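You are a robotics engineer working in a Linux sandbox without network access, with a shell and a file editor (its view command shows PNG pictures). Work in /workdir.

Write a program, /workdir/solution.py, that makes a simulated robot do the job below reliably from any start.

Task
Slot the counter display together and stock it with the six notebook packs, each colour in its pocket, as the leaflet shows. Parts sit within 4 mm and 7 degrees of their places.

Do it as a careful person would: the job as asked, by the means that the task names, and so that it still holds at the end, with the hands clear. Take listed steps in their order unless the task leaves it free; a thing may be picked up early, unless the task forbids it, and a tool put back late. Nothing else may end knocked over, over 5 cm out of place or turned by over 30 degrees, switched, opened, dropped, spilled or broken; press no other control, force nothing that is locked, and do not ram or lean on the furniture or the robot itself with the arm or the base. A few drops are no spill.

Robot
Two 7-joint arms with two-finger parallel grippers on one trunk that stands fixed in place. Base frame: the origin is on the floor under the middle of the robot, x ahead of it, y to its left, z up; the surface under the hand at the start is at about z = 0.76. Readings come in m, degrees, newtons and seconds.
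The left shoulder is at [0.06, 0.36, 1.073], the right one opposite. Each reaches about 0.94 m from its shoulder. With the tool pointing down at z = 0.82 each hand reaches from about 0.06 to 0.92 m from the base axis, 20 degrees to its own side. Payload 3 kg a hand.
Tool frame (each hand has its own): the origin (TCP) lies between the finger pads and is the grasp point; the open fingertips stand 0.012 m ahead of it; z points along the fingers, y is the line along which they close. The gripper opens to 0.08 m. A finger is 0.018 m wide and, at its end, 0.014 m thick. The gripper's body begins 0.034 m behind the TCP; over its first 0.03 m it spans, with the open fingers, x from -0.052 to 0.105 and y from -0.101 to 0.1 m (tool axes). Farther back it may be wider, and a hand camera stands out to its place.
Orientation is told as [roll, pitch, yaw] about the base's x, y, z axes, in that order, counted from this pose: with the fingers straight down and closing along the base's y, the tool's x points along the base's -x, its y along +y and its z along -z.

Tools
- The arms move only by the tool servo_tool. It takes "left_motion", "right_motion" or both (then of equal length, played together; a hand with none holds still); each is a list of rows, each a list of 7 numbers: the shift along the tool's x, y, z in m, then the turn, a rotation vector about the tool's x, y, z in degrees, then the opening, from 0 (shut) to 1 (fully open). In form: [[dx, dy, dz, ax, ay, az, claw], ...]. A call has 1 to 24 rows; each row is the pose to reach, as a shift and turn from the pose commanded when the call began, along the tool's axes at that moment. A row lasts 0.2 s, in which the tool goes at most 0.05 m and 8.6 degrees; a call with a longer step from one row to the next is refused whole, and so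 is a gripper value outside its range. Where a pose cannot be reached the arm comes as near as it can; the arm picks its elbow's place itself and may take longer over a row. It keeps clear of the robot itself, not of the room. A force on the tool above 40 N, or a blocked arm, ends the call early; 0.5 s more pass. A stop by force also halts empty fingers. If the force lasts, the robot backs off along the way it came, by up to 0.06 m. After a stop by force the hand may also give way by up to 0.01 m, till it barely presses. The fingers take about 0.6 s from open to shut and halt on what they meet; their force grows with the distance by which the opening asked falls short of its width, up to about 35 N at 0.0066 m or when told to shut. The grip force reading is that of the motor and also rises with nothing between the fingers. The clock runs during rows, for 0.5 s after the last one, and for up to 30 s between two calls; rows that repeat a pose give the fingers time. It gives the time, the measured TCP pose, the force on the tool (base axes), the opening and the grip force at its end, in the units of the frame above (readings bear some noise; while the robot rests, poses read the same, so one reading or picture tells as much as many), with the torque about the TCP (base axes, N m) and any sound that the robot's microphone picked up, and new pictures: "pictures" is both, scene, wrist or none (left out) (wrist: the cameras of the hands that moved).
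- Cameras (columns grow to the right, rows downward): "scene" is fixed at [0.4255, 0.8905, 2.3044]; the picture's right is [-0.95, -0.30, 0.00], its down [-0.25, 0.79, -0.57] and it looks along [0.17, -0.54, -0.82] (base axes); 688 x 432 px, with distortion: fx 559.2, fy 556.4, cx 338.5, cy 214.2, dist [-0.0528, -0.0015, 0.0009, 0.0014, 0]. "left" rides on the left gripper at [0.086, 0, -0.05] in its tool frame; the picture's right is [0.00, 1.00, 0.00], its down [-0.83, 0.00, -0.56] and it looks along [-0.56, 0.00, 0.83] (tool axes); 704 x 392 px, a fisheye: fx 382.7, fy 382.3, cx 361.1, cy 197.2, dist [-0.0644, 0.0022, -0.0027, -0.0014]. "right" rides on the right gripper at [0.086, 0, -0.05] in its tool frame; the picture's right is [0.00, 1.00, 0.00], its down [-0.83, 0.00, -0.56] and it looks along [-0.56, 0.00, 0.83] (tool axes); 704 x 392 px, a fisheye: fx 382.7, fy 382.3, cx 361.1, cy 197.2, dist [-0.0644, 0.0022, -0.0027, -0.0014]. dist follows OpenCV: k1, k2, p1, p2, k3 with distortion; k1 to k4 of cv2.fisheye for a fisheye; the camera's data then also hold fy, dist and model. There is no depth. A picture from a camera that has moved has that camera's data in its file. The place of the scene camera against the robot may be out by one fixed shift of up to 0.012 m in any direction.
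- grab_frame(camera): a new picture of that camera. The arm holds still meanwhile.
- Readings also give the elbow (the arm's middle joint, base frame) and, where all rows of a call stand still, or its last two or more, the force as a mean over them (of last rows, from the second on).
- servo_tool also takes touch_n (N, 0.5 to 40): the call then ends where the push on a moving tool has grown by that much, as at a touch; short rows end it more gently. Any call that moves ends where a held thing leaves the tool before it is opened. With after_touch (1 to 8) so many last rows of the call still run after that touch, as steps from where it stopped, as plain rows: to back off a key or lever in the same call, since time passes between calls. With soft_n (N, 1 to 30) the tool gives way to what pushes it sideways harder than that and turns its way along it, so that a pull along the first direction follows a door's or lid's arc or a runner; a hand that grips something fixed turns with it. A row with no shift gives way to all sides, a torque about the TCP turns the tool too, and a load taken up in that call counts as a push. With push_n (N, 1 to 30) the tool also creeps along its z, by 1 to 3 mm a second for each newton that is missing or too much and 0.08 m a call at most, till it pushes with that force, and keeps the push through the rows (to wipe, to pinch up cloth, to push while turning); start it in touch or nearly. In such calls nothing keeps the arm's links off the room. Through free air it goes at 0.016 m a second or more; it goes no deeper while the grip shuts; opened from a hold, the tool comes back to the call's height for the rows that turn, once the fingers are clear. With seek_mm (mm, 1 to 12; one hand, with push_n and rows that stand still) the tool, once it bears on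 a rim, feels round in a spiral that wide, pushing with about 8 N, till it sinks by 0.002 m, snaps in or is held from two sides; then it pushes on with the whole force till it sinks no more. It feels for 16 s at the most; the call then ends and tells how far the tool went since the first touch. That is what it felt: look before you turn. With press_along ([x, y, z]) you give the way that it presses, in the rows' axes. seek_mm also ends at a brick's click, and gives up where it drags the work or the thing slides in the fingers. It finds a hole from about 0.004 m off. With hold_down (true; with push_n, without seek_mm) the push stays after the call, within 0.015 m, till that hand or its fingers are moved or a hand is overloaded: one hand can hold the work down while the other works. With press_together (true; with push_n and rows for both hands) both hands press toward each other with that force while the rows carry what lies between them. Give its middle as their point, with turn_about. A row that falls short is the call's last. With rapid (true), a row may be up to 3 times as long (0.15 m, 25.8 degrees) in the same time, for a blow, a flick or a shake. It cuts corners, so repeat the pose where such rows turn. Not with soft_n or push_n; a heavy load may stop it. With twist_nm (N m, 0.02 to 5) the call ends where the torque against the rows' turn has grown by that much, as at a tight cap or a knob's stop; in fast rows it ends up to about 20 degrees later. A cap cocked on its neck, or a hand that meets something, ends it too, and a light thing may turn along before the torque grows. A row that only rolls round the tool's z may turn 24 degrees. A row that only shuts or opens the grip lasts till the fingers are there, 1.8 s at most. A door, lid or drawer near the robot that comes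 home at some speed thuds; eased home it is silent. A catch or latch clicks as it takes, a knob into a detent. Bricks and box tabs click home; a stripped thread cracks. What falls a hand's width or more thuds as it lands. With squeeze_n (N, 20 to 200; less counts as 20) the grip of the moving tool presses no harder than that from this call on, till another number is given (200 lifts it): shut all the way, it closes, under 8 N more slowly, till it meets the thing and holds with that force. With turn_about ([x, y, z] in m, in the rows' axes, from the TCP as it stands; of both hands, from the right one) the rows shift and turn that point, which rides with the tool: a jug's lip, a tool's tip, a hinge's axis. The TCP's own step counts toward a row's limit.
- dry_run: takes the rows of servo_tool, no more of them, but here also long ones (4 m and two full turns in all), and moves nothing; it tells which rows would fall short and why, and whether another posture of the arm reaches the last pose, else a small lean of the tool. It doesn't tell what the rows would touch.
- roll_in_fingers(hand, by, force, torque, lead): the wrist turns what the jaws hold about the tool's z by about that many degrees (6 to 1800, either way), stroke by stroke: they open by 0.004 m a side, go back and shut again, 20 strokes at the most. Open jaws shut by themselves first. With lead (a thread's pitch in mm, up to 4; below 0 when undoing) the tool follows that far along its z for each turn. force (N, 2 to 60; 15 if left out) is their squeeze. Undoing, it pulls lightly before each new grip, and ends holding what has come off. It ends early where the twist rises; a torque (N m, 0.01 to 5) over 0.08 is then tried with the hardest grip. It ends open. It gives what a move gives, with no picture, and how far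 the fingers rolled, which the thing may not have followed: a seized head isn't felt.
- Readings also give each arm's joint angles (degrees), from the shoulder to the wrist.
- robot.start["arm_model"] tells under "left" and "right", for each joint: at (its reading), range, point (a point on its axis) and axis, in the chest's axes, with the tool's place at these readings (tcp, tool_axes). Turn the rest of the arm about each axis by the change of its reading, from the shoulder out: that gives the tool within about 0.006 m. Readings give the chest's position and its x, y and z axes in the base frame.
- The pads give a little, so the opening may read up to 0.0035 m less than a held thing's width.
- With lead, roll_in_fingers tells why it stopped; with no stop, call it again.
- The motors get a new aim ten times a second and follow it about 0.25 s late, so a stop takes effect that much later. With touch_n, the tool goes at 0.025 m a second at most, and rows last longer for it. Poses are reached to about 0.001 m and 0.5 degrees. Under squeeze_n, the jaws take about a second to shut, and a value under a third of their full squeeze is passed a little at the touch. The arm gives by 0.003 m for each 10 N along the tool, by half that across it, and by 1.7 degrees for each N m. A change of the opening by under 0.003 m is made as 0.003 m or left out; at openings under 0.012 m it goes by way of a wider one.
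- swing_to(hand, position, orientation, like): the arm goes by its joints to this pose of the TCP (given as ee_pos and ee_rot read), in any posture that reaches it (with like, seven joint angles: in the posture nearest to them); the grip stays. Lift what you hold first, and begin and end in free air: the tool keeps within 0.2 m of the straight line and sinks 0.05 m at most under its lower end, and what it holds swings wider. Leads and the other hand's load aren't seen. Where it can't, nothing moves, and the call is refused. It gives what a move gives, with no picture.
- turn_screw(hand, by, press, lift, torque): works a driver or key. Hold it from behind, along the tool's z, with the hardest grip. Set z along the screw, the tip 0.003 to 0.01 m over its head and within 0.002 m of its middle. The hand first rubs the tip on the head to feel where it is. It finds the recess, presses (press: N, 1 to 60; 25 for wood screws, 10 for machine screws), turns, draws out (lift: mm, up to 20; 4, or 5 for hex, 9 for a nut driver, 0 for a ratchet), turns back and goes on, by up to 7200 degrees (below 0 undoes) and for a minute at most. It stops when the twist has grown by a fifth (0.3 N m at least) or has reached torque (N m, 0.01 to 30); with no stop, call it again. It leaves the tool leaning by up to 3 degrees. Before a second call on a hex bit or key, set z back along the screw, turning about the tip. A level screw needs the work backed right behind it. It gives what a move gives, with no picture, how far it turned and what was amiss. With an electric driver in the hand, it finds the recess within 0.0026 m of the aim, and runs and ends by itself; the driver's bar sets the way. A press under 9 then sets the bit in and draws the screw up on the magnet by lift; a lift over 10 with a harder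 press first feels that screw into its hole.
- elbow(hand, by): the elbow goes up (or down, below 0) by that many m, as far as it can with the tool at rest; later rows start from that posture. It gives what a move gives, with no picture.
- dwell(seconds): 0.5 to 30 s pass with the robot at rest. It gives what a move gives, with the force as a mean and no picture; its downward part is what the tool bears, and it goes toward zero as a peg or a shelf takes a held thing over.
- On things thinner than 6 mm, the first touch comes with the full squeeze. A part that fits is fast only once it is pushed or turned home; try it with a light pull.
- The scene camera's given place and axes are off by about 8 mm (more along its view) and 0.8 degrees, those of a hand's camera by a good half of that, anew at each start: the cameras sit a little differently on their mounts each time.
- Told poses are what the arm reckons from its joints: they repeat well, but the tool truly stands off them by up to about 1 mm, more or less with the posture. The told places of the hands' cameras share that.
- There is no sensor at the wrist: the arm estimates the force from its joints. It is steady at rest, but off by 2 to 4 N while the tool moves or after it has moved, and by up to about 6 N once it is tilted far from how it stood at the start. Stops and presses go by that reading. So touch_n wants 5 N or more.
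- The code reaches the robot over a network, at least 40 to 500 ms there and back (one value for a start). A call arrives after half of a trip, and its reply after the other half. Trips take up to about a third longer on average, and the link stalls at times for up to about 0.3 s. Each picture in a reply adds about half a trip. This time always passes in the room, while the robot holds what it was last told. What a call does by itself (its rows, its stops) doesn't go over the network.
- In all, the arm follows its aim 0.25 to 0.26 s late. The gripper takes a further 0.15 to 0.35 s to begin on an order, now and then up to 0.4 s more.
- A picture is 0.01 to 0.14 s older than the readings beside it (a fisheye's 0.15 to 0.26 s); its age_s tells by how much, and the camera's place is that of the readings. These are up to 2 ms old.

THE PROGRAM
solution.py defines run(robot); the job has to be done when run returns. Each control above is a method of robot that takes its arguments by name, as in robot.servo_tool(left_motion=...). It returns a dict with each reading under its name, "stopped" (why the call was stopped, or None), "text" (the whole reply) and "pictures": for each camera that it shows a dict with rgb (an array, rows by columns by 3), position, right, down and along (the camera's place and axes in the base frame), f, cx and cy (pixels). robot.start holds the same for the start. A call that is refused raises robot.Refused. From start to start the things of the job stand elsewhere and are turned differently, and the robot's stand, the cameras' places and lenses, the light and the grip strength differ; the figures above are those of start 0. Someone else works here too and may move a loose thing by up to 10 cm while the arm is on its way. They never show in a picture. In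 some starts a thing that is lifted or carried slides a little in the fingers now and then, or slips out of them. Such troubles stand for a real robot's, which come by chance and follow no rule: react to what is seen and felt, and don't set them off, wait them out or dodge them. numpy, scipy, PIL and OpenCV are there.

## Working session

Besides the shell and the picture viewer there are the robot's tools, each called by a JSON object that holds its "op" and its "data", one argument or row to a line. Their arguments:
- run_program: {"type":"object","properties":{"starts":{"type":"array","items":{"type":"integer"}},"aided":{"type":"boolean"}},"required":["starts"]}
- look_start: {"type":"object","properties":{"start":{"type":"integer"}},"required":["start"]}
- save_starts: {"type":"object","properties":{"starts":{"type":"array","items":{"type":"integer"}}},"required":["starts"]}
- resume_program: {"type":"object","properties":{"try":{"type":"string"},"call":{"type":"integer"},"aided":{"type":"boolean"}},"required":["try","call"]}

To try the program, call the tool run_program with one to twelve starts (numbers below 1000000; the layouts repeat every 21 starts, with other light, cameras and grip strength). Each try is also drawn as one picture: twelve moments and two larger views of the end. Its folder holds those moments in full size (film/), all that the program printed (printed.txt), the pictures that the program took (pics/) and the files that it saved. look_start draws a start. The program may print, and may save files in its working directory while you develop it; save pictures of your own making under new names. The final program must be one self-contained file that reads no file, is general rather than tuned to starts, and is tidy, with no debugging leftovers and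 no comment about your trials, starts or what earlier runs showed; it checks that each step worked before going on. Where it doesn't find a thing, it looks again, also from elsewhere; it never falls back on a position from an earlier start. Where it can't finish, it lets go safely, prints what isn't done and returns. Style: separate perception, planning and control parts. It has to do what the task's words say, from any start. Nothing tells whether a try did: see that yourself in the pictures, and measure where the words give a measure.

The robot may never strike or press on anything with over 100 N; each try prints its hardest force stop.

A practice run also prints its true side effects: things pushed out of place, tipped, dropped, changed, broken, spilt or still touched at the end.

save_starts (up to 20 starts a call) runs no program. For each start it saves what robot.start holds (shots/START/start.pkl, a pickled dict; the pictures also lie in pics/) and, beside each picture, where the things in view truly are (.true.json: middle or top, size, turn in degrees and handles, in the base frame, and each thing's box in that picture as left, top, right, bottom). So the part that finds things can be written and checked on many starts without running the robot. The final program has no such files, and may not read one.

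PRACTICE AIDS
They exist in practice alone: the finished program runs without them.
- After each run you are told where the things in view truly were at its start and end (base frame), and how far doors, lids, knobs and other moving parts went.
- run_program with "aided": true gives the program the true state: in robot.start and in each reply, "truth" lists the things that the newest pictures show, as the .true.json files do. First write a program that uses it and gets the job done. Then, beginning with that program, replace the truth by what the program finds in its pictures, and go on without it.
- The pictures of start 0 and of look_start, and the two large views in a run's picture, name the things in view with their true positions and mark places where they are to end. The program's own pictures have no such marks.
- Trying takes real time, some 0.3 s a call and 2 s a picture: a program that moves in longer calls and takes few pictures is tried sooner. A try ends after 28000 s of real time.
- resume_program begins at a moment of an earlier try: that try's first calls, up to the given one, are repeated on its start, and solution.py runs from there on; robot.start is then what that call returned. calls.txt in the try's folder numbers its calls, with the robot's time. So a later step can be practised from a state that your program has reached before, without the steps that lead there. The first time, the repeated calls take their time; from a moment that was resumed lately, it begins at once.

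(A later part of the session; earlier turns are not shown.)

View /workdir/v/a.png

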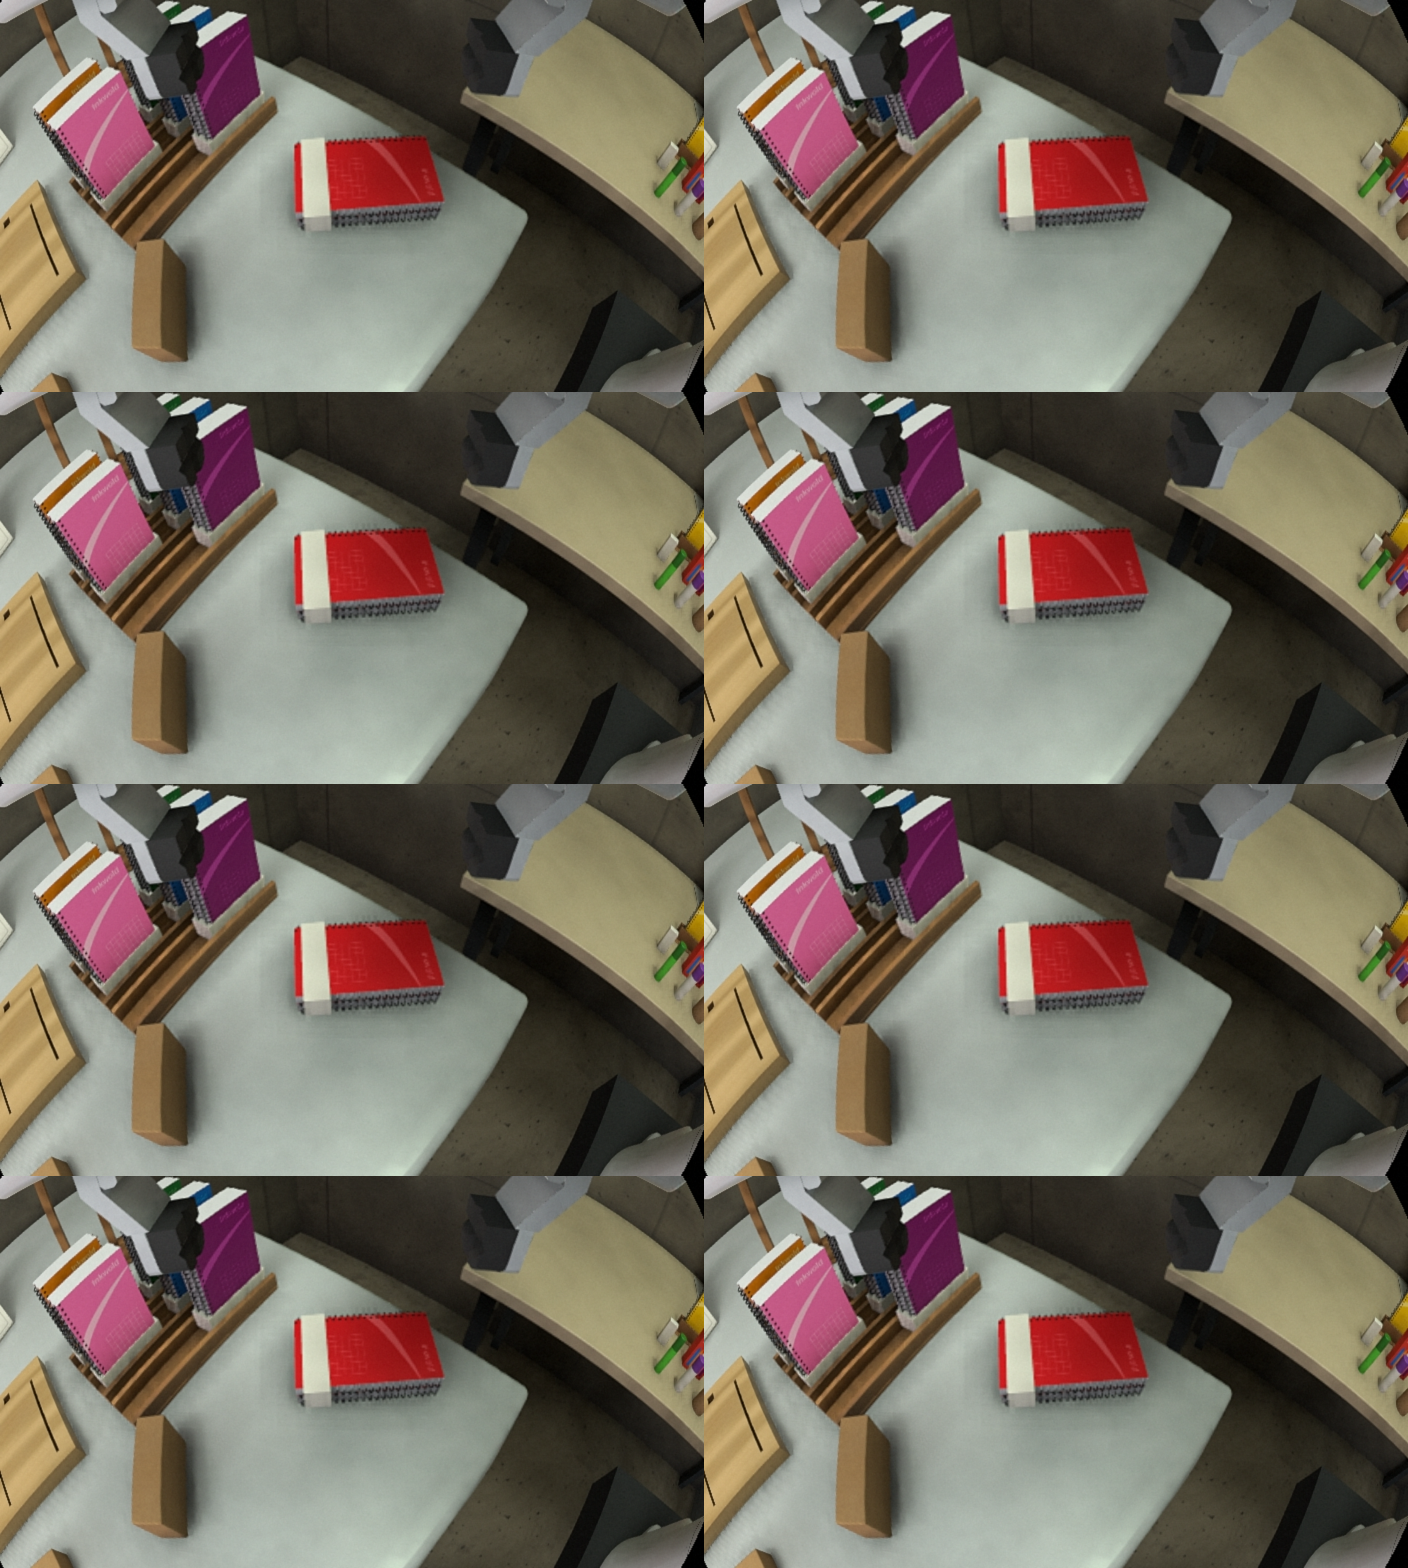

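```bash
cd /workdir && ls && ls dev && wc -l src/*.py && cat dev/x_wall.py
```

```text
build.py
dev
pics
runs
shots
solution.py
src
src_026
src_027
src_028
src_029a
src_030
src_031
src_038
src_051
src_pinch
start0
v
L.sh
base.py
c1.py
c2.py
c3.py
c4.py
chk.py
chk2.py
cover.py
dbg2.py
dbg3.py
dbg4.py
dbg5.py
dbg_carry.py
e1.py
ends.py
ev.sh
fk.py
fork.py
h1.py
h2.py
h3.py
he0_left.npy
he0_right.npy
hooks.py
last.sh
lay.py
layouts.pkl
lib.py
m1.py
m2.py
m3.py
m4.py
m5.py
m6.py
m7.py
meas.py
mini.py
paper.py
pfit.py
pic.py
pp.sh
s2.py
show.py
slips.py
sub.py
survey_old.py
t1.py
t10.py
t11.py
t12.py
t13.py
t14.py
t2.py
t20.py
t3.py
t4.py
t5.py
t6.py
t7.py
t8.py
t9.py
tail.py
top.py
w1.py
why.py
x_board.py
x_down.py
x_drop.py
x_grip.py
x_pinch.py
x_press.py
x_roll.py
x_roll2.py
x_roll3.py
x_turn.py
x_wall.py
zone.py
   456 src/a_model.py
   447 src/b_perception.py
   263 src/bb_search.py
   205 src/bc_table.py
   688 src/c_planning.py
   132 src/d_control.py
   778 src/e_job.py
  2969 total

def _work(s):
    t, arms = s.table, s.arms
    part = t.lost.pop(); t.loose.append([part]); part.pose = pose((0.5432, -0.3468, 0.775), -45.18, 0, 90)
    hand = 'right'
    rho, press, slide, shut = _CFG.get('rho', 14), _CFG.get('press', 0.004), _CFG.get('slide', 0.012), _CFG.get('shut', 0.009)
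    L, th = 0.093, 0.0295
    a = th - 0.08 * np.sin(np.radians(rho))
    out = _CFG.get('side', -1) * part.pose[:3, 0] * np.sign(part.pose[0, 0])
    F = pose((part.middle - out * (L - 0.045)) * (1, 1, 0) + TABLE_Z * EZ, np.degrees(np.arctan2(out[1], out[0])))
    def tool(theta, yaw, w=0.08, dx=0.0, dz=0.0):
        A = F @ pose((dx, 0, dz)) @ pose(pitch=-theta) @ pose((L, 0, a))
        return A @ pose(pitch=rho + max(0, theta - _CFG.get('last', 55))) @ tool_pose((-w / 2, 0, FINGER_TIP), yaw)
    yaws = [y for y in (90, -90) if reaches(hand, np.array([tool(k, y) for k in range(0, 91, 10)])).all()]
    _log('yaws', yaws, [round(clearance(hand_movers(0.08), [tool(k, y) for k in range(0, 91, 10)], [TABLE, *t.scene(without=[part])]).min(), 4) for y in (90, -90)])
    yaw = yaws[0]
    s.look_from(hand, tool(0, yaw, dx=0.004, dz=0.04))
    watch = _CFG.get('watch')
    if watch: s.look_at('left', part.middle, (60, 45, 75), distances=(0.36, 0.4, 0.45, 0.5), slants=((35, 12), (45, 0)))
    arms.straight(hand, tool(0, yaw, dx=0.004, dz=0.006))
    s.lower(hand, 0.012, 6)
    dz = (arms.tool(hand) - tool(0, yaw))[2, 3]; _log('dz', dz)
    f0 = arms.force(hand)
    def rows(poses, ws):
        motion = [[*pose_step(inverse(arms.aim[hand]) @ p).tolist(), w / 0.08] for p, w in zip(poses, ws)]
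        arms.state = arms.call('servo_tool', **{hand + '_motion': motion}); arms.claw[hand] = ws[-1] / 0.08
        arms.aim[hand] = arms.tool(hand) if arms.state['stopped'] else poses[-1]
        _log('   F', ((arms.force(hand) - f0) @ F[:3, :3]).round(1), 'w', arms.opening(hand), 'grip', arms.state[hand + '_gripper_force'], 'lag', ((arms.tool(hand) - poses[-1])[:3, 3] @ F[:3, :3] * 1e3).round(1))
        arms.picture('left' if watch else hand)
    rows([tool(0, yaw, dx=d, dz=dz + 0.001) for d in (0.002, 0, -0.001)], [0.08] * 3)
    rows([tool(0, yaw, dx=-0.001, dz=dz - press)] * 2 + [tool(0, yaw, 0.076, dx=-0.001, dz=dz - press)] * 3, [0.08] * 2 + [0.076] * 3)
    def at(theta):
        w = 0.076 - np.interp(theta, (0, 40), (0, shut - 0.004))
        return tool(theta, yaw, w, -0.001 - np.interp(theta, (0, 25), (0, slide)), dz - press * np.interp(theta, (45, 70), (1, 0.6))), w
    for angles in _CFG['angles']:
        rows(*zip(*[at(k) for k in angles]))
    arms.straight(hand, raised(arms.aim[hand], 0.04), 0.01); arms.picture(hand)
    _dump(s, 'lost')
    raise _Done
Job.work = _work
```

```bash
cd /workdir && cat src/a_model.py
```

```text
"""Builds the counter display and stocks it, step by step as its leaflet shows.

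Parts of this file:
  MODEL       shapes of the kit, of its racks and of the hands; the leaflet's places
  PERCEPTION  finds those shapes in the hand cameras' pictures
  PLANNING    reach, clearance, routes, grasps and the building site
  CONTROL     moves the arms and the fingers
  JOB         the leaflet's steps, each one checked before the next
"""
import copy
import functools
import itertools
from contextlib import suppress

import cv2
import numpy as np
from scipy.optimize import linear_sum_assignment
from scipy.spatial.transform import Rotation

# ======================================================================================
# MODEL
# A thing's frame: origin in the middle of its foot, x to the right, y to the back, z up.
# Lengths are in m and angles in degrees.
# ======================================================================================

TABLE_Z = 0.76
HANDS = ("left", "right")
EX, EY, EZ = np.eye(3)


def pose(position=(0, 0, 0), yaw=0.0, pitch=0.0, roll=0.0):
    matrix = np.eye(4)
    matrix[:3, :3] = Rotation.from_euler("xyz", [roll, pitch, yaw], degrees=True).as_matrix()
    matrix[:3, 3] = position
    return matrix


def step_pose(step):
    """The pose(s) of a shift and a rotation vector, given as six numbers."""
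    step = np.asarray(step, float)
    matrix = np.zeros(step.shape[:-1] + (4, 4))
    matrix[..., :3, :3] = Rotation.from_rotvec(step[..., 3:], degrees=True).as_matrix()
    matrix[..., :3, 3] = step[..., :3]
    matrix[..., 3, 3] = 1
    return matrix


def pose_step(matrix):
    return np.r_[matrix[:3, 3], Rotation.from_matrix(matrix[:3, :3]).as_rotvec(degrees=True)]


def inverse(matrix):
    result = np.eye(4)
    result[:3, :3] = matrix[:3, :3].T
    result[:3, 3] = -matrix[:3, :3].T @ matrix[:3, 3]
    return result


def rigid(matrix):
    """The pose, rid of the rounding errors that products of poses gather."""
    result, turn = matrix.copy(), matrix[:3, :3]
    result[:3, :3] = 1.5 * turn - 0.5 * turn @ turn.T @ turn
    return result


def apply(matrix, points):
    return np.asarray(points) @ matrix[:3, :3].T + matrix[:3, 3]


def raised(matrix, height):
    return pose((0, 0, height)) @ matrix


def blend(start, end, share):
    return start @ step_pose(pose_step(inverse(start) @ end) * share)


def gap_between(first, second):
    """Distance and angle between two poses."""
    step = pose_step(inverse(first) @ second)
    return np.linalg.norm(step[:3]), np.linalg.norm(step[3:])


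def yaw_of(matrix):
    return np.degrees(np.arctan2(matrix[1, 0], matrix[0, 0]))


def wrap(angle, period=360.0):
    return (angle + period / 2) % period - period / 2


def unit(vector):
    vector = np.asarray(vector, float)
    return vector / np.maximum(np.linalg.norm(vector, axis=-1, keepdims=True), 1e-12)


class Shape:
    """Boxes that fill a thing, and points along its edges with the two faces that meet there."""

    SPACING = 0.004

    def __init__(self):
        self.lows, self.highs = np.zeros((0, 3)), np.zeros((0, 3))
        self.edges = np.zeros((0, 6, 3))  # point, direction, then normal and breadth of each face
        self.lines = []                   # the two ends of each edge

    @property
    def size(self):
        return self.highs.max(0) - self.lows.min(0)

    @property
    def middle(self):
        return (self.highs.max(0) + self.lows.min(0)) / 2

    @property
    def ends(self):
        """Its left end and its right one, at the foot."""
        return np.outer((-0.5, 0.5), self.size * EX)

    @property
    def corners(self):
        return np.array([corner for ends in zip(self.lows, self.highs) for corner in itertools.product(*zip(*ends))])

    def fill(self, low, high):
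        self.lows, self.highs = np.vstack([self.lows, low]), np.vstack([self.highs, high])
        return self

    def edge(self, start, end, *faces):
        start, end = np.asarray(start, float), np.asarray(end, float)
        count = max(1, round(np.linalg.norm(end - start) / self.SPACING))
        rows = np.tile([start, unit(end - start), *faces], (count, 1, 1))
        rows[:, 0] += np.outer((np.arange(count) + 0.5) / count, end - start)
        self.edges = np.concatenate([self.edges, rows])
        self.lines.append((start, end))

    def box(self, low, high, along=(0, 1, 2), foot=True):
        """A box with its edges along the given axes."""
        ends, size, axes = np.array([low, high], float), np.subtract(high, low), np.eye(3)
        for axis in along:
            a, b = [i for i in range(3) if i != axis]
            for i, j in itertools.product((0, 1), repeat=2):
                if b == 2 and j == 0 and not foot:
                    continue
                start = ends[0].copy()
                start[a], start[b] = ends[i, a], ends[j, b]
                out_a, out_b = axes[a] * (2 * i - 1), axes[b] * (2 * j - 1)
                self.edge(start, start + axes[axis] * size[axis],
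                          out_a, -out_b * size[b], out_b, -out_a * size[a])
        return self.fill(low, high)

    def block(self, x, y, top, bottom=0.0, at=(0, 0), **options):
        return self.box([at[0] - x / 2, at[1] - y / 2, bottom],
                        [at[0] + x / 2, at[1] + y / 2, top], **options)

    def recess(self, at, x, y, top, depth):
        """The rim of a slot or hole in a top face."""
        for out, half, run in ((EX, x / 2, EY * y / 2), (EY, y / 2, EX * x / 2)):
            for side in (-1, 1):
                middle = np.array([*at, top]) + side * half * out
                self.edge(middle - run, middle + run, EZ, side * out * 0.015, -side * out, -EZ * depth)

    def plate(self, outline, thickness):
        """A flat part in the x-z plane; the outline runs anticlockwise."""
        corners = np.array([[x, 0, z] for x, z in outline])
        sides = np.roll(corners, -1, 0) - corners
        outs, half = unit(np.cross(EY, sides)), EY * thickness / 2
        for i, (corner, side, out) in enumerate(zip(corners, sides, outs)):
            if np.linalg.norm(side) > 0.003:
                for face in (-1, 1):
                    self.edge(corner + face * half, corner + side + face * half,
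                              face * EY, -out * 0.02, out, -face * 2 * half)
            if unit(sides[i - 1]) @ out > 0.3:
                self.edge(corner - half, corner + half, out, side, outs[i - 1], -sides[i - 1])
        return self


PLATE = 0.004                                   # thickness of panels and boards
PLINTH_TOP, SLOT_DEPTH = 0.026, 0.018
SLOT_X, SLOT_Y = (-0.11, 0.0, 0.11), -0.0105
HOLE_X, HOLE_Y = (-0.055, 0.055), 0.0745
NOTCH_AT = (-0.0567, -0.0189, 0.0189, 0.0567)   # along a panel, from its low end
NOTCH_ENTRY = 0.0265                            # how high a board is when it enters the notches
BOARD_HEIGHT = {"price board": 0.045, "low board": 0.075, "high board": 0.105, "tall board": 0.135}
POST_SIDE, POST_LENGTH, POST_SLOT = 0.014, 0.2555, 0.025
PACK_THICKNESS = 0.029
RACK_FLOOR = 0.006


def plinth_shape():
    shape = Shape().block(0.27, 0.193, PLINTH_TOP)
    for x in SLOT_X:
        shape.recess((x, SLOT_Y), 0.0046, 0.1412, PLINTH_TOP, SLOT_DEPTH)
    for x in HOLE_X:
        shape.recess((x, HOLE_Y), 0.0148, 0.0148, PLINTH_TOP, SLOT_DEPTH)
    return shape


def panel_shape():
    shape, flat, notch, bevel, t = Shape(), 0.0133, 0.0024, 0.0018, PLATE / 2
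    outline = [(-0.07, bevel), (-0.07 + bevel, 0), (0.07 - bevel, 0), (0.07, bevel)]
    for at, height in reversed(list(zip(NOTCH_AT, BOARD_HEIGHT.values()))):
        top = height + SLOT_DEPTH
        outline += [(at + flat, top), (at + notch + bevel, top), (at + notch, top - bevel),
                    (at + notch, top - 0.028), (at - notch, top - 0.028), (at - notch, top - bevel),
                    (at - notch - bevel, top), (at - flat, top)]
        shape.fill([at - flat, -t, 0], [at - notch, t, top])
        shape.fill([at - notch, -t, 0], [at + notch, t, top - 0.028])
        shape.fill([at + notch, -t, 0], [at + flat, t, top])
        if at < NOTCH_AT[-1]:
            shape.fill([at + flat, -t, 0], [at + flat + 0.0056, t, top + 0.007])
            shape.fill([at + flat + 0.0056, -t, 0], [at + flat + 0.0112, t, top + 0.022])
    return shape.plate(outline, PLATE)


def board_shape(height, slots=SLOT_X):
    shape, slot, bevel, t, deep = Shape(), 0.0024, 0.0018, PLATE / 2, height - 0.0275
    outline, left = [(-0.125, height), (-0.125, 0)], -0.125
    for x in slots:
        outline += [(x - slot - bevel, 0), (x - slot, bevel), (x - slot, deep),
                    (x + slot, deep), (x + slot, bevel), (x + slot + bevel, 0)]
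        shape.fill([left, -t, 0], [x - slot, t, height])
        shape.fill([x - slot, -t, deep], [x + slot, t, height])
        left = x + slot
    shape.fill([left, -t, 0], [0.125, t, height])
    return shape.plate(outline + [(0.125, 0), (0.125, height)], PLATE)


def post_shape():
    """Its slot runs along its y."""
    half, slot, bevel, top, floor = POST_SIDE / 2, 0.0024, 0.0012, POST_LENGTH, POST_LENGTH - POST_SLOT
    side = [(half, 0), (half, top), (slot + bevel, top), (slot, top - bevel), (slot, floor)]
    shape = Shape().plate(side + [(-x, z) for x, z in reversed(side)], POST_SIDE)
    shape.fill([-half, -half, 0], [half, half, floor])
    return shape.fill([-half, -half, floor], [-slot, half, top]).fill([slot, -half, floor], [half, half, top])


def pack_shape():
    tray = Shape().block(0.1, 0.03, 0.034)
    return tray.block(0.09, PACK_THICKNESS, 0.147, 0.034, foot=False)


def board_rack_shape():
    shape = Shape().block(0.2, 0.297, RACK_FLOOR, along=(1,))
    for row, side in itertools.product(range(8), (-1, 1)):
        shape.block(0.2, 0.006, 0.022, RACK_FLOOR, (0, -0.14 + 0.04 * row + side * 0.0055), foot=False)
    return shape


def pack_rack_shape():
    shape = Shape().block(0.252, 0.166, RACK_FLOOR, along=(1,))
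    for y, side in itertools.product((-0.06, 0, 0.06), (-1, 1)):
        shape.block(0.252, 0.006, 0.026, RACK_FLOOR, (0, y + side * 0.02), foot=False)
    return shape


SHAPES = {
    "plinth": plinth_shape(),
    "panel": panel_shape(),
    **{name: board_shape(height) for name, height in BOARD_HEIGHT.items()},
    "header": board_shape(0.075, ()),
    "low riser": Shape().block(0.101, 0.03, 0.03),
    "tall riser": Shape().block(0.101, 0.03, 0.06),
    "pack": pack_shape(),
    "post": post_shape(),
    "board rack": board_rack_shape(),
    "pack rack": pack_rack_shape(),
    "post stand": Shape().block(0.15, 0.06, 0.005, foot=False).block(0.15, 0.04, 0.0335, 0.005, foot=False),
}

# Colours as (red - green, blue - green) over the sum, after balancing on the table.
COLOURS = {
    "white": (0.0, -0.01), "wood": (0.11, -0.11), "yellow": (0.12, -0.38), "navy": (-0.10, 0.30),
    "red": (0.52, 0.0), "pink": (0.28, 0.12), "purple": (0.32, 0.23), "blue": (-0.28, 0.29),
    "green": (-0.42, -0.33), "orange": (0.30, -0.29),
}
PRINTED = {"header": 0.0, "price board": -0.125}    # from where on their fronts bear red words
KIND_COLOUR = {"panel": "navy", "header": "yellow", "pack": "white", **dict.fromkeys(BOARD_HEIGHT, "white")}

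# The leaflet's pockets, by rows from the front, each as (left, right).
POCKETS = (("blue", "orange"), ("red", "green"), ("pink", "purple"))
POCKET_FLOOR = (0.0, 0.03, 0.06)
# No finger fits into a pocket beside a part, so these are let go from up to this high over its floor.
POCKETED = {"low riser": 0.103, "tall riser": 0.123, "pack": 0.014}
# A part that has slid in the fingers may be let go higher still, while its place already guides it.
GUIDED = {**dict.fromkeys(BOARD_HEIGHT, 0.02), "pack": 0.02}

# What the racks hold, and where.
BOARD_RACK = [(kind, pose((-0.009 * (kind == "panel"), -0.14 + 0.04 * row, RACK_FLOOR)))
              for row, kind in enumerate(("price board", "header", "low board", "high board",
                                          "panel", "panel", "panel", "tall board"))]
PACK_RACK = [("pack", pose((x, y, RACK_FLOOR))) for y in (-0.06, 0, 0.06) for x in (-0.065, 0.065)]
POST_STAND = [("post", pose((x, 0, 0.004), yaw=90)) for x in (-0.04, 0.04)]
MOST_LEAN = {"board rack": 4.2, "post stand": 1.4}      # of the parts that stand loosely in them


def panel_place(x):
    return pose((x, SLOT_Y, PLINTH_TOP - SLOT_DEPTH), yaw=90)


def board_place(kind):
    return pose((0, SLOT_Y + NOTCH_AT[list(BOARD_HEIGHT).index(kind)], PLINTH_TOP))


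def pocket_place(row, side, height=0.0):
    y = SLOT_Y + (NOTCH_AT[row] + NOTCH_AT[row + 1]) / 2
    return pose(((-0.055, 0.055)[side], y, PLINTH_TOP + height))


def post_place(x):
    return pose((x, HOLE_Y, PLINTH_TOP - SLOT_DEPTH), yaw=90)


HEADER_PLACE = pose((0, HOLE_Y, PLINTH_TOP - SLOT_DEPTH + POST_LENGTH - POST_SLOT))


class Step:
    """One of the leaflet's steps: the name of a part and its place on the plinth, later the part itself."""

    def __init__(self, name, place):
        self.name, self.place, self.part = name, place, None


def leaflet():
    steps = [Step("panel", panel_place(x)) for x in SLOT_X]
    steps += [Step(kind, board_place(kind)) for kind in BOARD_HEIGHT]
    steps += [Step(kind, pocket_place(row, side)) for row, kind in ((1, "low riser"), (2, "tall riser"))
              for side in (0, 1)]
    steps += [Step(f"{colour} pack", pocket_place(row, side, POCKET_FLOOR[row]))
              for row, colours in enumerate(POCKETS) for side, colour in enumerate(colours)]
    return steps + [Step("post", post_place(x)) for x in HOLE_X] + [Step("header", HEADER_PLACE)]


class Body:
    """A thing in the room, where it is believed to be."""

    def __init__(self, kind, place, shape=None):
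        self.kind, self.pose = kind, place
        self.shape = shape or SHAPES[kind]
        self.colour = KIND_COLOUR.get(kind, "wood")
        self.name = kind
        self.snags = []                 # grips that did not work
        self.misses = 0                 # how often it did not go into its place
        self.homes = []                 # poses that it may fall into
        self.fallen = False

    @property
    def middle(self):
        return apply(self.pose, self.shape.middle)

    @property
    def thin(self):
        return self.shape.size[1] == PLATE

    @property
    def reversible(self):
        """Whether it may go in either way round. A plain board stays the way it came, unless it has fallen."""
        plain_board = self.kind in BOARD_HEIGHT and self.kind not in PRINTED
        return self.kind == "post" or "riser" in self.kind or plain_board and self.fallen


TABLE = Body("table", pose((0, 0, TABLE_Z)), Shape().fill([0.3, -1.5, -0.1], [1.5, 1.5, 0]))


def half_turns(shape):
    """The turns that bring a shape's bounding box onto itself."""
    middle = pose(shape.middle)
    rolls = range(0, 360, 90 if abs(shape.size[1] - shape.size[2]) < 1e-6 else 180)
    return [middle @ pose(yaw=yaw, roll=roll) @ inverse(middle) for roll in rolls for yaw in (0, 180)]


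def same_outline(shape):
    """The turns that bring a shape onto itself."""
    corners = shape.corners
    return [turn for turn in half_turns(shape)
            if np.abs(apply(turn, corners)[:, None] - corners).max(2).min(1).max() < 0.0005]


def turns_of(part):
    """The turns that a part may have in its place."""
    return same_outline(part.shape) if part.reversible else [np.eye(4)]


def turned_like(part, place):
    """The part's pose in that place, the way round that it is now."""
    return max((place @ turn for turn in turns_of(part)), key=lambda turned: np.sum(turned[:3, :3] * part.pose[:3, :3]))


def come_to_rest(shape, place):
    """The pose on the table that a thing tips into from this one."""
    up = place[:3, np.argmax(np.abs(place[2, :3]) / shape.size)]
    turn = Rotation.align_vectors([EZ], [up * np.sign(up[2])])[0].as_rotvec(degrees=True)
    middle = pose(apply(place, shape.middle))
    place = middle @ step_pose([0, 0, 0, *turn]) @ inverse(middle) @ place
    return raised(place, TABLE_Z - apply(place, shape.corners)[:, 2].min())


def stood_up(place):
    """The pose of a part that leans a little, set upright on its foot. Other poses stay."""
    return pose(place[:3, 3], yaw_of(place)) if place[2, 2] > np.cos(np.radians(7)) else place


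def as_gripped(part):
    """The pose in which a part is gripped: the fingers set a leaning plate upright on their way in."""
    lean = np.degrees(np.arcsin(np.clip(part.pose[2, 1], -1, 1)))
    return part.pose @ pose(roll=-lean) if part.thin and abs(lean) < 7 and part.pose[2, 2] > 0.9 else part.pose


def leans(part):
    return part.pose[2, 2] < np.cos(np.radians(1.2))


def loaded(kind, contents=()):
    """A thing that stands on the table, followed by the things that it holds."""
    return [Body(kind, np.eye(4)), *(Body(part, place) for part, place in contents)]


def move_bodies(bodies, motion):
    for body in bodies:
        body.pose = rigid(motion @ body.pose)


def place_bodies(bodies, place):
    """Puts the first body at the place, and takes the others along."""
    move_bodies(bodies, place @ inverse(bodies[0].pose))


FULL_OPENING, FINGER_TIP = 0.08, 0.012


def finger_shape(opening):
    shape = Shape()
    for side in (-1, 1):
        for x, inner, outer, z0, z1 in ((0.009, 0, 0.017, 0.003, FINGER_TIP),
                                        (0.0095, 0, 0.021, -0.009, 0.003),
                                        (0.0105, 0.002, 0.0265, -0.034, -0.009)):
            y0, y1 = sorted((side * (opening / 2 + inner), side * (opening / 2 + outer)))
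            shape.fill([-x, y0, z0], [x, y1, z1])
    return shape


PALM = (Shape()
        .fill([-0.021, -0.102, -0.05], [0.021, 0.102, -0.034])
        .fill([-0.032, -0.104, -0.105], [0.032, 0.104, -0.05])
        .fill([-0.053, -0.04, -0.075], [-0.028, 0.04, -0.034])
        .fill([0.03, -0.015, -0.1], [0.07, 0.015, -0.055])
        .fill([0.065, -0.025, -0.075], [0.106, 0.025, -0.034])
        .fill([-0.05, -0.05, -0.28], [0.05, 0.05, -0.105]))


LOWER_ARM = (Shape()                            # from the wrist, with y toward the other arm
             .fill([-0.055, -0.06, -0.36], [0.055, 0.06, 0.1])
             .fill([-0.05, 0.06, -0.2], [0.05, 0.13, 0.055]))


def hand_bodies(tool, opening):
    return [Body("fingers", tool, finger_shape(opening)), Body("palm", tool, PALM)]
```

```bash
cd /workdir && cat src/e_job.py | head -420
```

```text
# ======================================================================================
# JOB
# ======================================================================================

REST = {hand: tool_pose((0.38, 0.57 * SIDE[hand], 1.06)) for hand in HANDS}
SURVEYS = (
    (("left", (0.4, 0.22, 1.12), 0, 0), ("left", (0.6, 0.25, 1.12), 0, 0),
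     ("right", (0.4, -0.2, 1.12), 0, 0), ("right", (0.62, -0.2, 1.13), -25, 0),
     ("right", (0.74, -0.4, 1.13), 10, -10)),
    (("left", (0.42, 0.45, 1.15), -50, 0), ("left", (0.66, 0.3, 1.15), -90, 0),
     ("left", (0.42, 0.15, 1.15), 30, 0), ("right", (0.42, -0.15, 1.15), -30, 0),
     ("right", (0.45, -0.5, 1.15), 40, 0), ("right", (0.72, -0.2, 1.15), -40, -10)),
)
ATTEMPTS = 7
OFFSETS = np.array([(0, 0, 0), (0, -1, 0), (0, 1.2, 0), (1, 0, 0), (-1, 0, 0), (0, -1.8, 0), (0, 2, 0)]) / 1000    # of the tries at a place
SEATED = 0.007                                  # a part this near to its floor is past all narrows


class Handling:
    """Moves the hands among the things on the table: looks, takes, hands over and puts down."""

    def __init__(self, robot):
        self.arms, self.table = Arms(robot), Table()
        self.held = {}                  # hand: the grasp that it has made

    # ---- Moving and looking

    def view(self, hand):
        arms = self.arms
        return View(arms.picture(hand), hand, self.table.mounts[hand],
                    {h: arms.tool(h) for h in HANDS}, {h: arms.opening(h) for h in HANDS})

    def movers(self, hand):
        return hand_movers(self.arms.opening(hand), self.held.get(hand))

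    def hand_at(self, hand):
        """The hand and its load, where they are now."""
        bodies = self.movers(hand)
        move_bodies(bodies, self.arms.aim[hand])
        return bodies

    def loaded_hand(self, hand):
        return self.hand_at(hand) if hand in self.held else []

    def go(self, hand, goal, make_way=True):
        """Takes a hand and its load along a free route; an idle hand in the way goes to rest first."""
        other = OTHER[hand]
        path, room = route(hand, self.arms.aim[hand], goal, self.movers(hand), self.table.scene() + self.loaded_hand(other))
        if room < -0.002:
            raise Trouble(f"there is no free way for the {hand} hand")
        if make_way and other not in self.held:
            if clearance(self.movers(hand), path, self.hand_at(other), 0.08).min() < 0.065:
                self.rest(other)
        self.arms.travel(hand, path)

    def rest(self, hand, afresh=False):
        with suppress(FellShort):
            self.go(hand, REST[hand], make_way=False)
        if afresh or self.arms.wound_up(hand):
            self.arms.unwind(hand, REST[hand])

    def lower(self, hand, distance, newtons=8.0, narrows=()):
        """Goes down that far, gently at first, at last and past the narrows, which are given as depths.
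        Returns how much of the way is left."""
        start = self.arms.tool(hand)[2, 3]
        self.arms.probe(hand, np.outer(cautious_steps(distance, [0.003, *narrows, distance - 0.003]), -EZ), newtons)
        return distance - (start - self.arms.tool(hand)[2, 3])

    def look_from(self, hand, tool):
        self.arms.set_opening(hand, FULL_OPENING)
        with suppress(FellShort):
            self.go(hand, tool)
        return self.view(hand)

    def lookout(self, hand, target, bearings, keep_off=(), **options):
        """Where an empty hand can see the target from. Its bearings count toward the other side."""
        return plan_lookout(hand, target, [-SIDE[hand] * bearing for bearing in bearings],
                            self.table.scene(), [*self.loaded_hand(OTHER[hand]), *keep_off], **options)

    def look_at(self, hand, target, bearings, **options):
        tool = self.lookout(hand, target, bearings, **options)
        if tool is None:
            raise Trouble(f"the {hand} hand finds no place to look from")
        return self.look_from(hand, tool)

    def look_round(self, target):
        """Views of the table round the target, from high up and from one side after another."""
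        near = "left" if target[1] > 0 else "right"
        for hand, bearing in ((near, 130), (near, 65), (near, 0), (OTHER[near], 50), (OTHER[near], 105), (near, -55)):
            tool = self.lookout(hand, np.array([*target[:2], TABLE_Z + 0.03]), (bearing, bearing - 20, bearing + 20),
                                distances=(0.38, 0.44, 0.5), slants=((65, 0), (52, 0)))
            if tool is not None and hand not in self.held:
                if OTHER[hand] not in self.held:
                    self.rest(OTHER[hand])
                yield self.look_from(hand, tool)

    def survey(self):
        views = []
        for hand in HANDS:
            self.arms.straight(hand, raised(self.arms.aim[hand], 1.12 - self.arms.aim[hand][2, 3]))
        for stations in SURVEYS:
            for hand in HANDS:
                self.arms.straight(OTHER[hand], raised(REST[OTHER[hand]], 0.06), 0.045)
                for _, position, yaw, pitch in (station for station in stations if station[0] == hand):
                    self.arms.straight(hand, tool_pose(position, yaw, pitch), 0.045)
                    views.append(self.view(hand))
            missing = self.table.read(views)
            if missing is None:
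                return
        raise Trouble(f"the {missing} was not found")

    def locate(self, body, views, span=0.012):
        """Makes sure of the place of the body and its group from these views, or else from further ones."""
        group = self.table.group_of(body)
        if self.table.confirm(views, group, span, [body for hand in self.held for body in self.hand_at(hand)[2:]]):
            return
        if group in self.table.loose:
            self.search_for(body)
            return
        views = []
        for view in self.look_round(group[0].middle):
            views.append(view)
            if self.table.find_again(views, group):
                return
        raise Trouble(f"the {group[0].name} is lost")

    def search_for(self, part):
        """Looks for a part that is not where it was: round that place first, then farther off."""
        self.table.lose(part)
        views = []
        for shift in ((0, 0, 0), (-0.12, 0.14, 0), (-0.12, -0.14, 0), (0.16, 0, 0)):
            target, views = part.middle + shift, views[:2]
            for count, view in enumerate(self.look_round(target), 1):
                views.append(view)
                if count == 4 and self.table.find_lost(views, part, target):
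                    return
            if len(views) > 1 and self.table.find_lost(views, part, target):
                return
        raise Trouble(f"the {part.name} is lost")

    # ---- Taking and putting down

    def take(self, plan, name):
        """Grips a part. The plan gives the grasp, with its part, for things as they stand now."""
        for _ in range(6):
            grasp = plan()
            if grasp is None:
                raise Trouble(f"the {name} cannot be gripped where it is")
            hand, part, tool = grasp.hand, grasp.part, as_gripped(grasp.part) @ grasp.grip
            views = [self.look_from(hand, within_reach(hand, backed_off(tool, STAND_OFF)))]
            stand_off = self.arms.aim[hand]
            self.locate(part, views)
            distance, angle = gap_between(tool, as_gripped(part) @ grasp.grip)
            if distance > 0.008 or angle > 5 or self.arms.aim[hand] is not stand_off:
                continue
            if part in self.table.racked and not self.table.measure_racked(views, part):
                self.search_for(part)
            elif ways_to_take(part, [grasp], self.table.scene(), least=0.0) and self.close_on(grasp, as_gripped(part)):
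                return hand
        raise Trouble(f"the {name} could not be gripped")

    def close_on(self, grasp, place):
        """Goes in from the stand-off, rights the part to that pose, and grips. Fingers that take a thin
        part by its edges first feel for what it lies on."""
        arms, hand, part, tool = self.arms, grasp.hand, grasp.part, place @ grasp.grip
        lean = ((part.pose - place) @ backed_off(grasp.grip, grasp.depth - FINGER_TIP))[:3, 3]
        steps = cautious_steps(grasp.depth + WAY_IN, [WAY_IN])
        part.snags.append(grasp.first_grip)
        arms.set_opening(hand, grasp.gape)
        arms.straight(hand, pose(lean) @ backed_off(tool, grasp.depth + WAY_IN), 0.015)
        if not arms.probe(hand, np.outer(steps, tool[:3, 2]) - np.outer(np.clip((steps - WAY_IN) / 0.009 - 0.4, 0, 1), lean)):
            part.pose = place
            arms.settle(hand, tool, np.zeros(3), 0.0006)
            if grasp.depth < PLATE and arms.probe(hand, np.outer(np.arange(1, 6) * 0.001, tool[:3, 2]), 6):
                arms.straight(hand, backed_off(arms.aim[hand], 0.0004))
            asked, squeeze = hold_for(part, grasp)
            arms.set_opening(hand, asked, squeeze)
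            if max(asked + 0.002, grasp.width - 0.003) < arms.opening(hand) < grasp.width + 0.003:
                self.held[hand] = grasp
                arms.gripping.add(hand)
                part.snags.pop()
                return True
            arms.set_opening(hand, grasp.gape)
        arms.straight(hand, within_reach(hand, backed_off(tool, STAND_OFF)), 0.015)
        return False

    def lift_out(self, hand):
        """A post that leans is wedged in its stand, and so it is set upright first."""
        arms, part = self.arms, self.held[hand].part
        part.homes.append(part.pose)
        self.table.remove(part)
        upright = stood_up(part.pose) if part.kind == "post" else part.pose
        tool = within_reach(hand, upright @ inverse(part.pose) @ arms.aim[hand])
        part.pose = upright
        lifted = within_reach(hand, pose(way_out(part, tool, self.movers(hand), self.table.scene())) @ tool)
        arms.travel(hand, leg(hand, arms.aim[hand], tool, 0.003, 1.2) + [tool] + leg(hand, tool, lifted, 0.008))

    def let_go(self, hand):
        hold = self.held.pop(hand)
        self.arms.gripping.discard(hand)
        self.arms.set_opening(hand, hold.gape)
        with suppress(FellShort):
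            self.arms.straight(hand, within_reach(hand, backed_off(self.arms.aim[hand], hold.depth + 0.018)), 0.012)

    def hand_over(self, giver, goal):
        """The other hand takes the part over, with a grasp that suits the goal or leads to one that does."""
        hold, taker = self.held[giver], OTHER[giver]
        part = hold.part
        takers, scene = [grasp for grasp, _ in goal.ways(all_grasps(part.kind))], self.table.scene()
        meeting = next(itertools.chain(meetings(hold, takers, scene), relays(hold, takers, scene)), None)
        if meeting is None:
            raise Trouble(f"the {part.name} cannot be handed over")
        grasp, place = meeting
        self.rest(taker)
        self.go(giver, place @ hold.grip)
        for _ in range(3):
            part.pose = self.arms.tool(giver) @ inverse(hold.flat_grip)
            views = [self.look_from(taker, backed_off(part.pose @ grasp.grip, STAND_OFF)), self.view(giver)]
            before = part.pose
            if not self.table.measure_offered(views, part, self.arms.tool(giver)):
                raise Trouble(f"the {part.name} is not to be seen in the fingers")
            hold.grip = inverse(part.pose) @ self.arms.tool(giver)
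            if gap_between(before @ grasp.grip, part.pose @ grasp.grip)[0] < 0.008 and self.close_on(grasp, part.pose):
                self.let_go(giver)
                self.rest(giver)
                return
        raise Trouble(f"the {part.name} could not be handed over")

    def pick(self, part, goal):
        """Gets the part into a hand in a way that suits the goal. Returns that hand and the part's pose there."""
        table = self.table
        for _ in range(5):
            if not self.held:
                if [part] in table.loose:
                    self.make_grippable(part, goal)
                self.lift_out(self.take(lambda: plan_pick(part, table.scene(), goal), part.name))
            (hand, hold), = self.held.items()
            for _, place in goal.ways([hold], least=0.0):
                return hand, place
            stops = (place for stop in plan_stops(part, goal, table.scene()) for _, place in stop.ways([hold], least=0.0))
            place = next(stops, None)
            if place is None:
                self.hand_over(hand, goal)
            else:
                self.put_down(hand, place)
        raise Trouble(f"the {part.name} is held the wrong way")

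    def put_down(self, hand, place):
        hold = self.held[hand]
        self.go(hand, raised(place @ hold.grip, 0.035))
        self.lower(hand, 0.037)
        hold.part.pose = max((place @ turn for turn in turns_of(hold.part)), key=lambda turned: turned[2, 2].round(2))
        self.table.loose.append([hold.part])
        self.let_go(hand)

    def put_aside(self, hand):
        """Puts what the hand holds on a free spot of the table, the way up that it is held."""
        hold = self.held[hand]
        held = self.arms.aim[hand] @ inverse(hold.grip)
        place = plan_aside(hold, held, self.table.scene())
        if place is None:
            raise Trouble(f"there is no room to put the {hold.part.name} down")
        self.put_down(hand, place)

    def free_hands(self):
        """After a step that went wrong: notes what has left the fingers, and takes empty hands into free air."""
        arms, table = self.arms, self.table
        for hand, hold in list(self.held.items()):
            if hold.part in table.scene():
                self.let_go(hand)
            elif not arms.holds(hand):
                del self.held[hand]
                arms.gripping.discard(hand)
                if not self.held:
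                    hold.part.pose = arms.tool(hand) @ inverse(hold.grip)
                    table.lose(hold.part)
        for hand in HANDS:
            if hand not in self.held:
                with suppress(FellShort):
                    for tool in (backed_off(arms.aim[hand], 0.04), raised(backed_off(arms.aim[hand], 0.04), 0.03)):
                        if tool[2, 3] < REST[hand][2, 3] + 0.1:
                            arms.straight(hand, within_reach(hand, tool), 0.015)

    # ---- Sliding things over the table

    def overlook(self, body):
        """A view of the whole of a thing on the table, from the nearer hand."""
        return self.look_at("left" if body.middle[1] > 0 else "right", body.middle, (25, 50, 0, 75),
                            distances=(0.3, 0.35, 0.4, 0.46), slants=((62, 0), (50, 0)))

    def hover(self, tools):
        """Brings shut hands over these poses. Two hands need their plain postures to come close together."""
        for hand in HANDS:
            if hand not in tools or len(tools) > 1:
                self.rest(hand, afresh=hand in tools)
        for hand, tool in tools.items():
            self.arms.set_opening(hand, 0)
            self.go(hand, raised(tool, 0.05), make_way=False)

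    def rise_and_see(self, hands, body, place):
        """Lifts the hands off a thing that they were to slide to that place, and sees how far it came."""
        aim, group, start = self.arms.aim, self.table.group_of(body), body.pose
        self.arms.follow({hand: [raised(aim[hand], lift) for lift in (0.01, 0.04, 0.07)] for hand in hands})
        aim.update({hand: self.arms.tool(hand) for hand in hands})
        place_bodies(group, place)
        views = [self.overlook(body)]
        self.table.track(views, group, start)
        self.locate(body, views)

    def drag(self, body, hand, tools, newtons):
        """Draws a thing over the table with shut fingertips on its top."""
        arms = self.arms
        self.hover({hand: tools[0]})
        arms.straight(hand, raised(tools[0], 0.008))
        touched = self.lower(hand, 0.016, 6) > 0.001
        start = arms.tool(hand)
        if touched:
            arms.draw(hand, [tool[:3, 3] - tools[0][:3, 3] for tool in tools], newtons)
        shift = pose((arms.tool(hand) - start)[:3, 3] * (1, 1, 0))
        self.rise_and_see([hand], body, come_to_rest(body.shape, shift @ body.pose))

    def nudge(self, part, handy):
        """Draws a part to a place where it is handy. Tells whether there was a way to."""
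        plan = plan_nudge(part, self.table.scene(), handy)
        if plan is not None:
            self.drag(part, *plan, 16 if part.kind == "pack" else 6)
        return plan is not None

    def make_grippable(self, part, goal):
        """Draws a loose part to where it can be gripped."""
        for _ in range(3):
            if plan_pick(part, self.table.scene(), goal) or not self.nudge(part, functools.partial(plan_pick, goal=goal)):
                return


class Job(Handling):
    """The leaflet's steps, and what has to be made ready for them."""

    def __init__(self, robot):
        super().__init__(robot)
        self.steps = leaflet()
        self.site, self.homes = None, {}

    # ---- Making room

    def frame_at_site(self):
        return [Body("plinth", self.site), *self.table.display[1:],
                *(Body(step.name, self.site @ step.place) for step in self.steps_left()
                  if step.name == "panel" or step.name in BOARD_HEIGHT)]

    def clear_away(self, zone):
        """Sets aside the risers that stand in the zone, or where they could not be gripped later."""
        table, frame, left = self.table, self.frame_at_site(), []

        def fine(riser, others):
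            place = next(step.place for step in self.steps if step.name == riser.kind)
            pocket = Goal(riser, self.site @ place, frame, POCKETED[riser.kind])
            return room_for(riser, riser.pose, zone)[0] >= 0.02 and plan_grasp(riser, others + frame, pocket) is not None

        def goals_for(riser):
            others = table.scene(without=[riser])
            low, high = sorted(rack[0].pose[1, 3] for rack in table.racks[:2])
            spots = table_spots(riser.middle, (low - 0.115, high + 0.25))
            rooms = room_for(riser, spots, [*others, *frame, *zone])
            for margin, (spot, room) in itertools.product((0.05, 0.025), zip(spots, rooms)):
                if room >= margin and fine(Body(riser.kind, spot), others):
                    yield Goal(riser, spot, others)

        for _ in range(12):
            risers = [part for part, in table.loose if "riser" in part.kind and part not in left
                      and not fine(part, table.scene(without=[part, *table.display]))]
            if not risers:
                return
            free = [riser for riser in risers if plan_grasp(riser, table.scene())]
            riser = max(free or risers, key=lambda body: body.middle[2])
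            if not free and riser.pose[2, 2] > 0.99 and self.nudge(riser, functools.partial(plan_grasp, least=0.008)):
                continue
            goals = itertools.tee(itertools.islice(goals_for(riser), 40))
            goal = next(itertools.chain((goal for goal in goals[0] if plan_grasp(riser, table.scene(), goal)), goals[1]), None)
            if goal is not None:
                self.put_down(*self.pick(riser, goal))
            elif room_for(riser, riser.pose, zone)[0] >= 0.005:
                left.append(riser)
            else:
                raise Trouble(f"there is no room for the {riser.name}")
        raise Trouble("the risers could not be set aside")

    def bring_plinth(self):
        """Turns the plinth to face the robot, and slides it to where both hands reach all of it."""
        table, plinth = self.table, self.table.display[0]
        self.site = plan_site(plinth, table.racked)
        for attempt in range(14):
            slack = 1 + attempt // 9
            facing = abs(turn_to(plinth.pose, self.site)) < slack * SITE_TURN
            goal = self.site if facing else pose(-TURNING_ROOM * EX) @ self.site
            distance = gap_between(plinth.pose, goal)[0]
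            if facing and distance < slack * SITE_SHIFT:
                self.site = plinth.pose
                return
            self.clear_away(swept_by(plinth, goal))
            if attempt == 0:
                self.locate(plinth, [self.overlook(plinth)])
            if distance > (0.1 if facing else 0.035) or not self.carry_plinth(goal):
                self.drag_plinth(goal)
        raise Trouble("the plinth could not be brought within reach")

    def drag_plinth(self, goal):
        display = self.table.display
        plan = plan_drag(display[0], goal, self.table.scene(without=display))
        if plan is None:
            raise Trouble("no hand gets at the plinth")
        self.drag(display[0], *plan, 16)

    def carry_plinth(self, goal):
        """Takes the plinth some way between both hands, with risers set aside for them. Tells whether there was a way."""
        arms, table, plinth = self.arms, self.table, self.table.display[0]
        plan = plan_carry(plinth, goal, table.racked)
        if plan is None:
```

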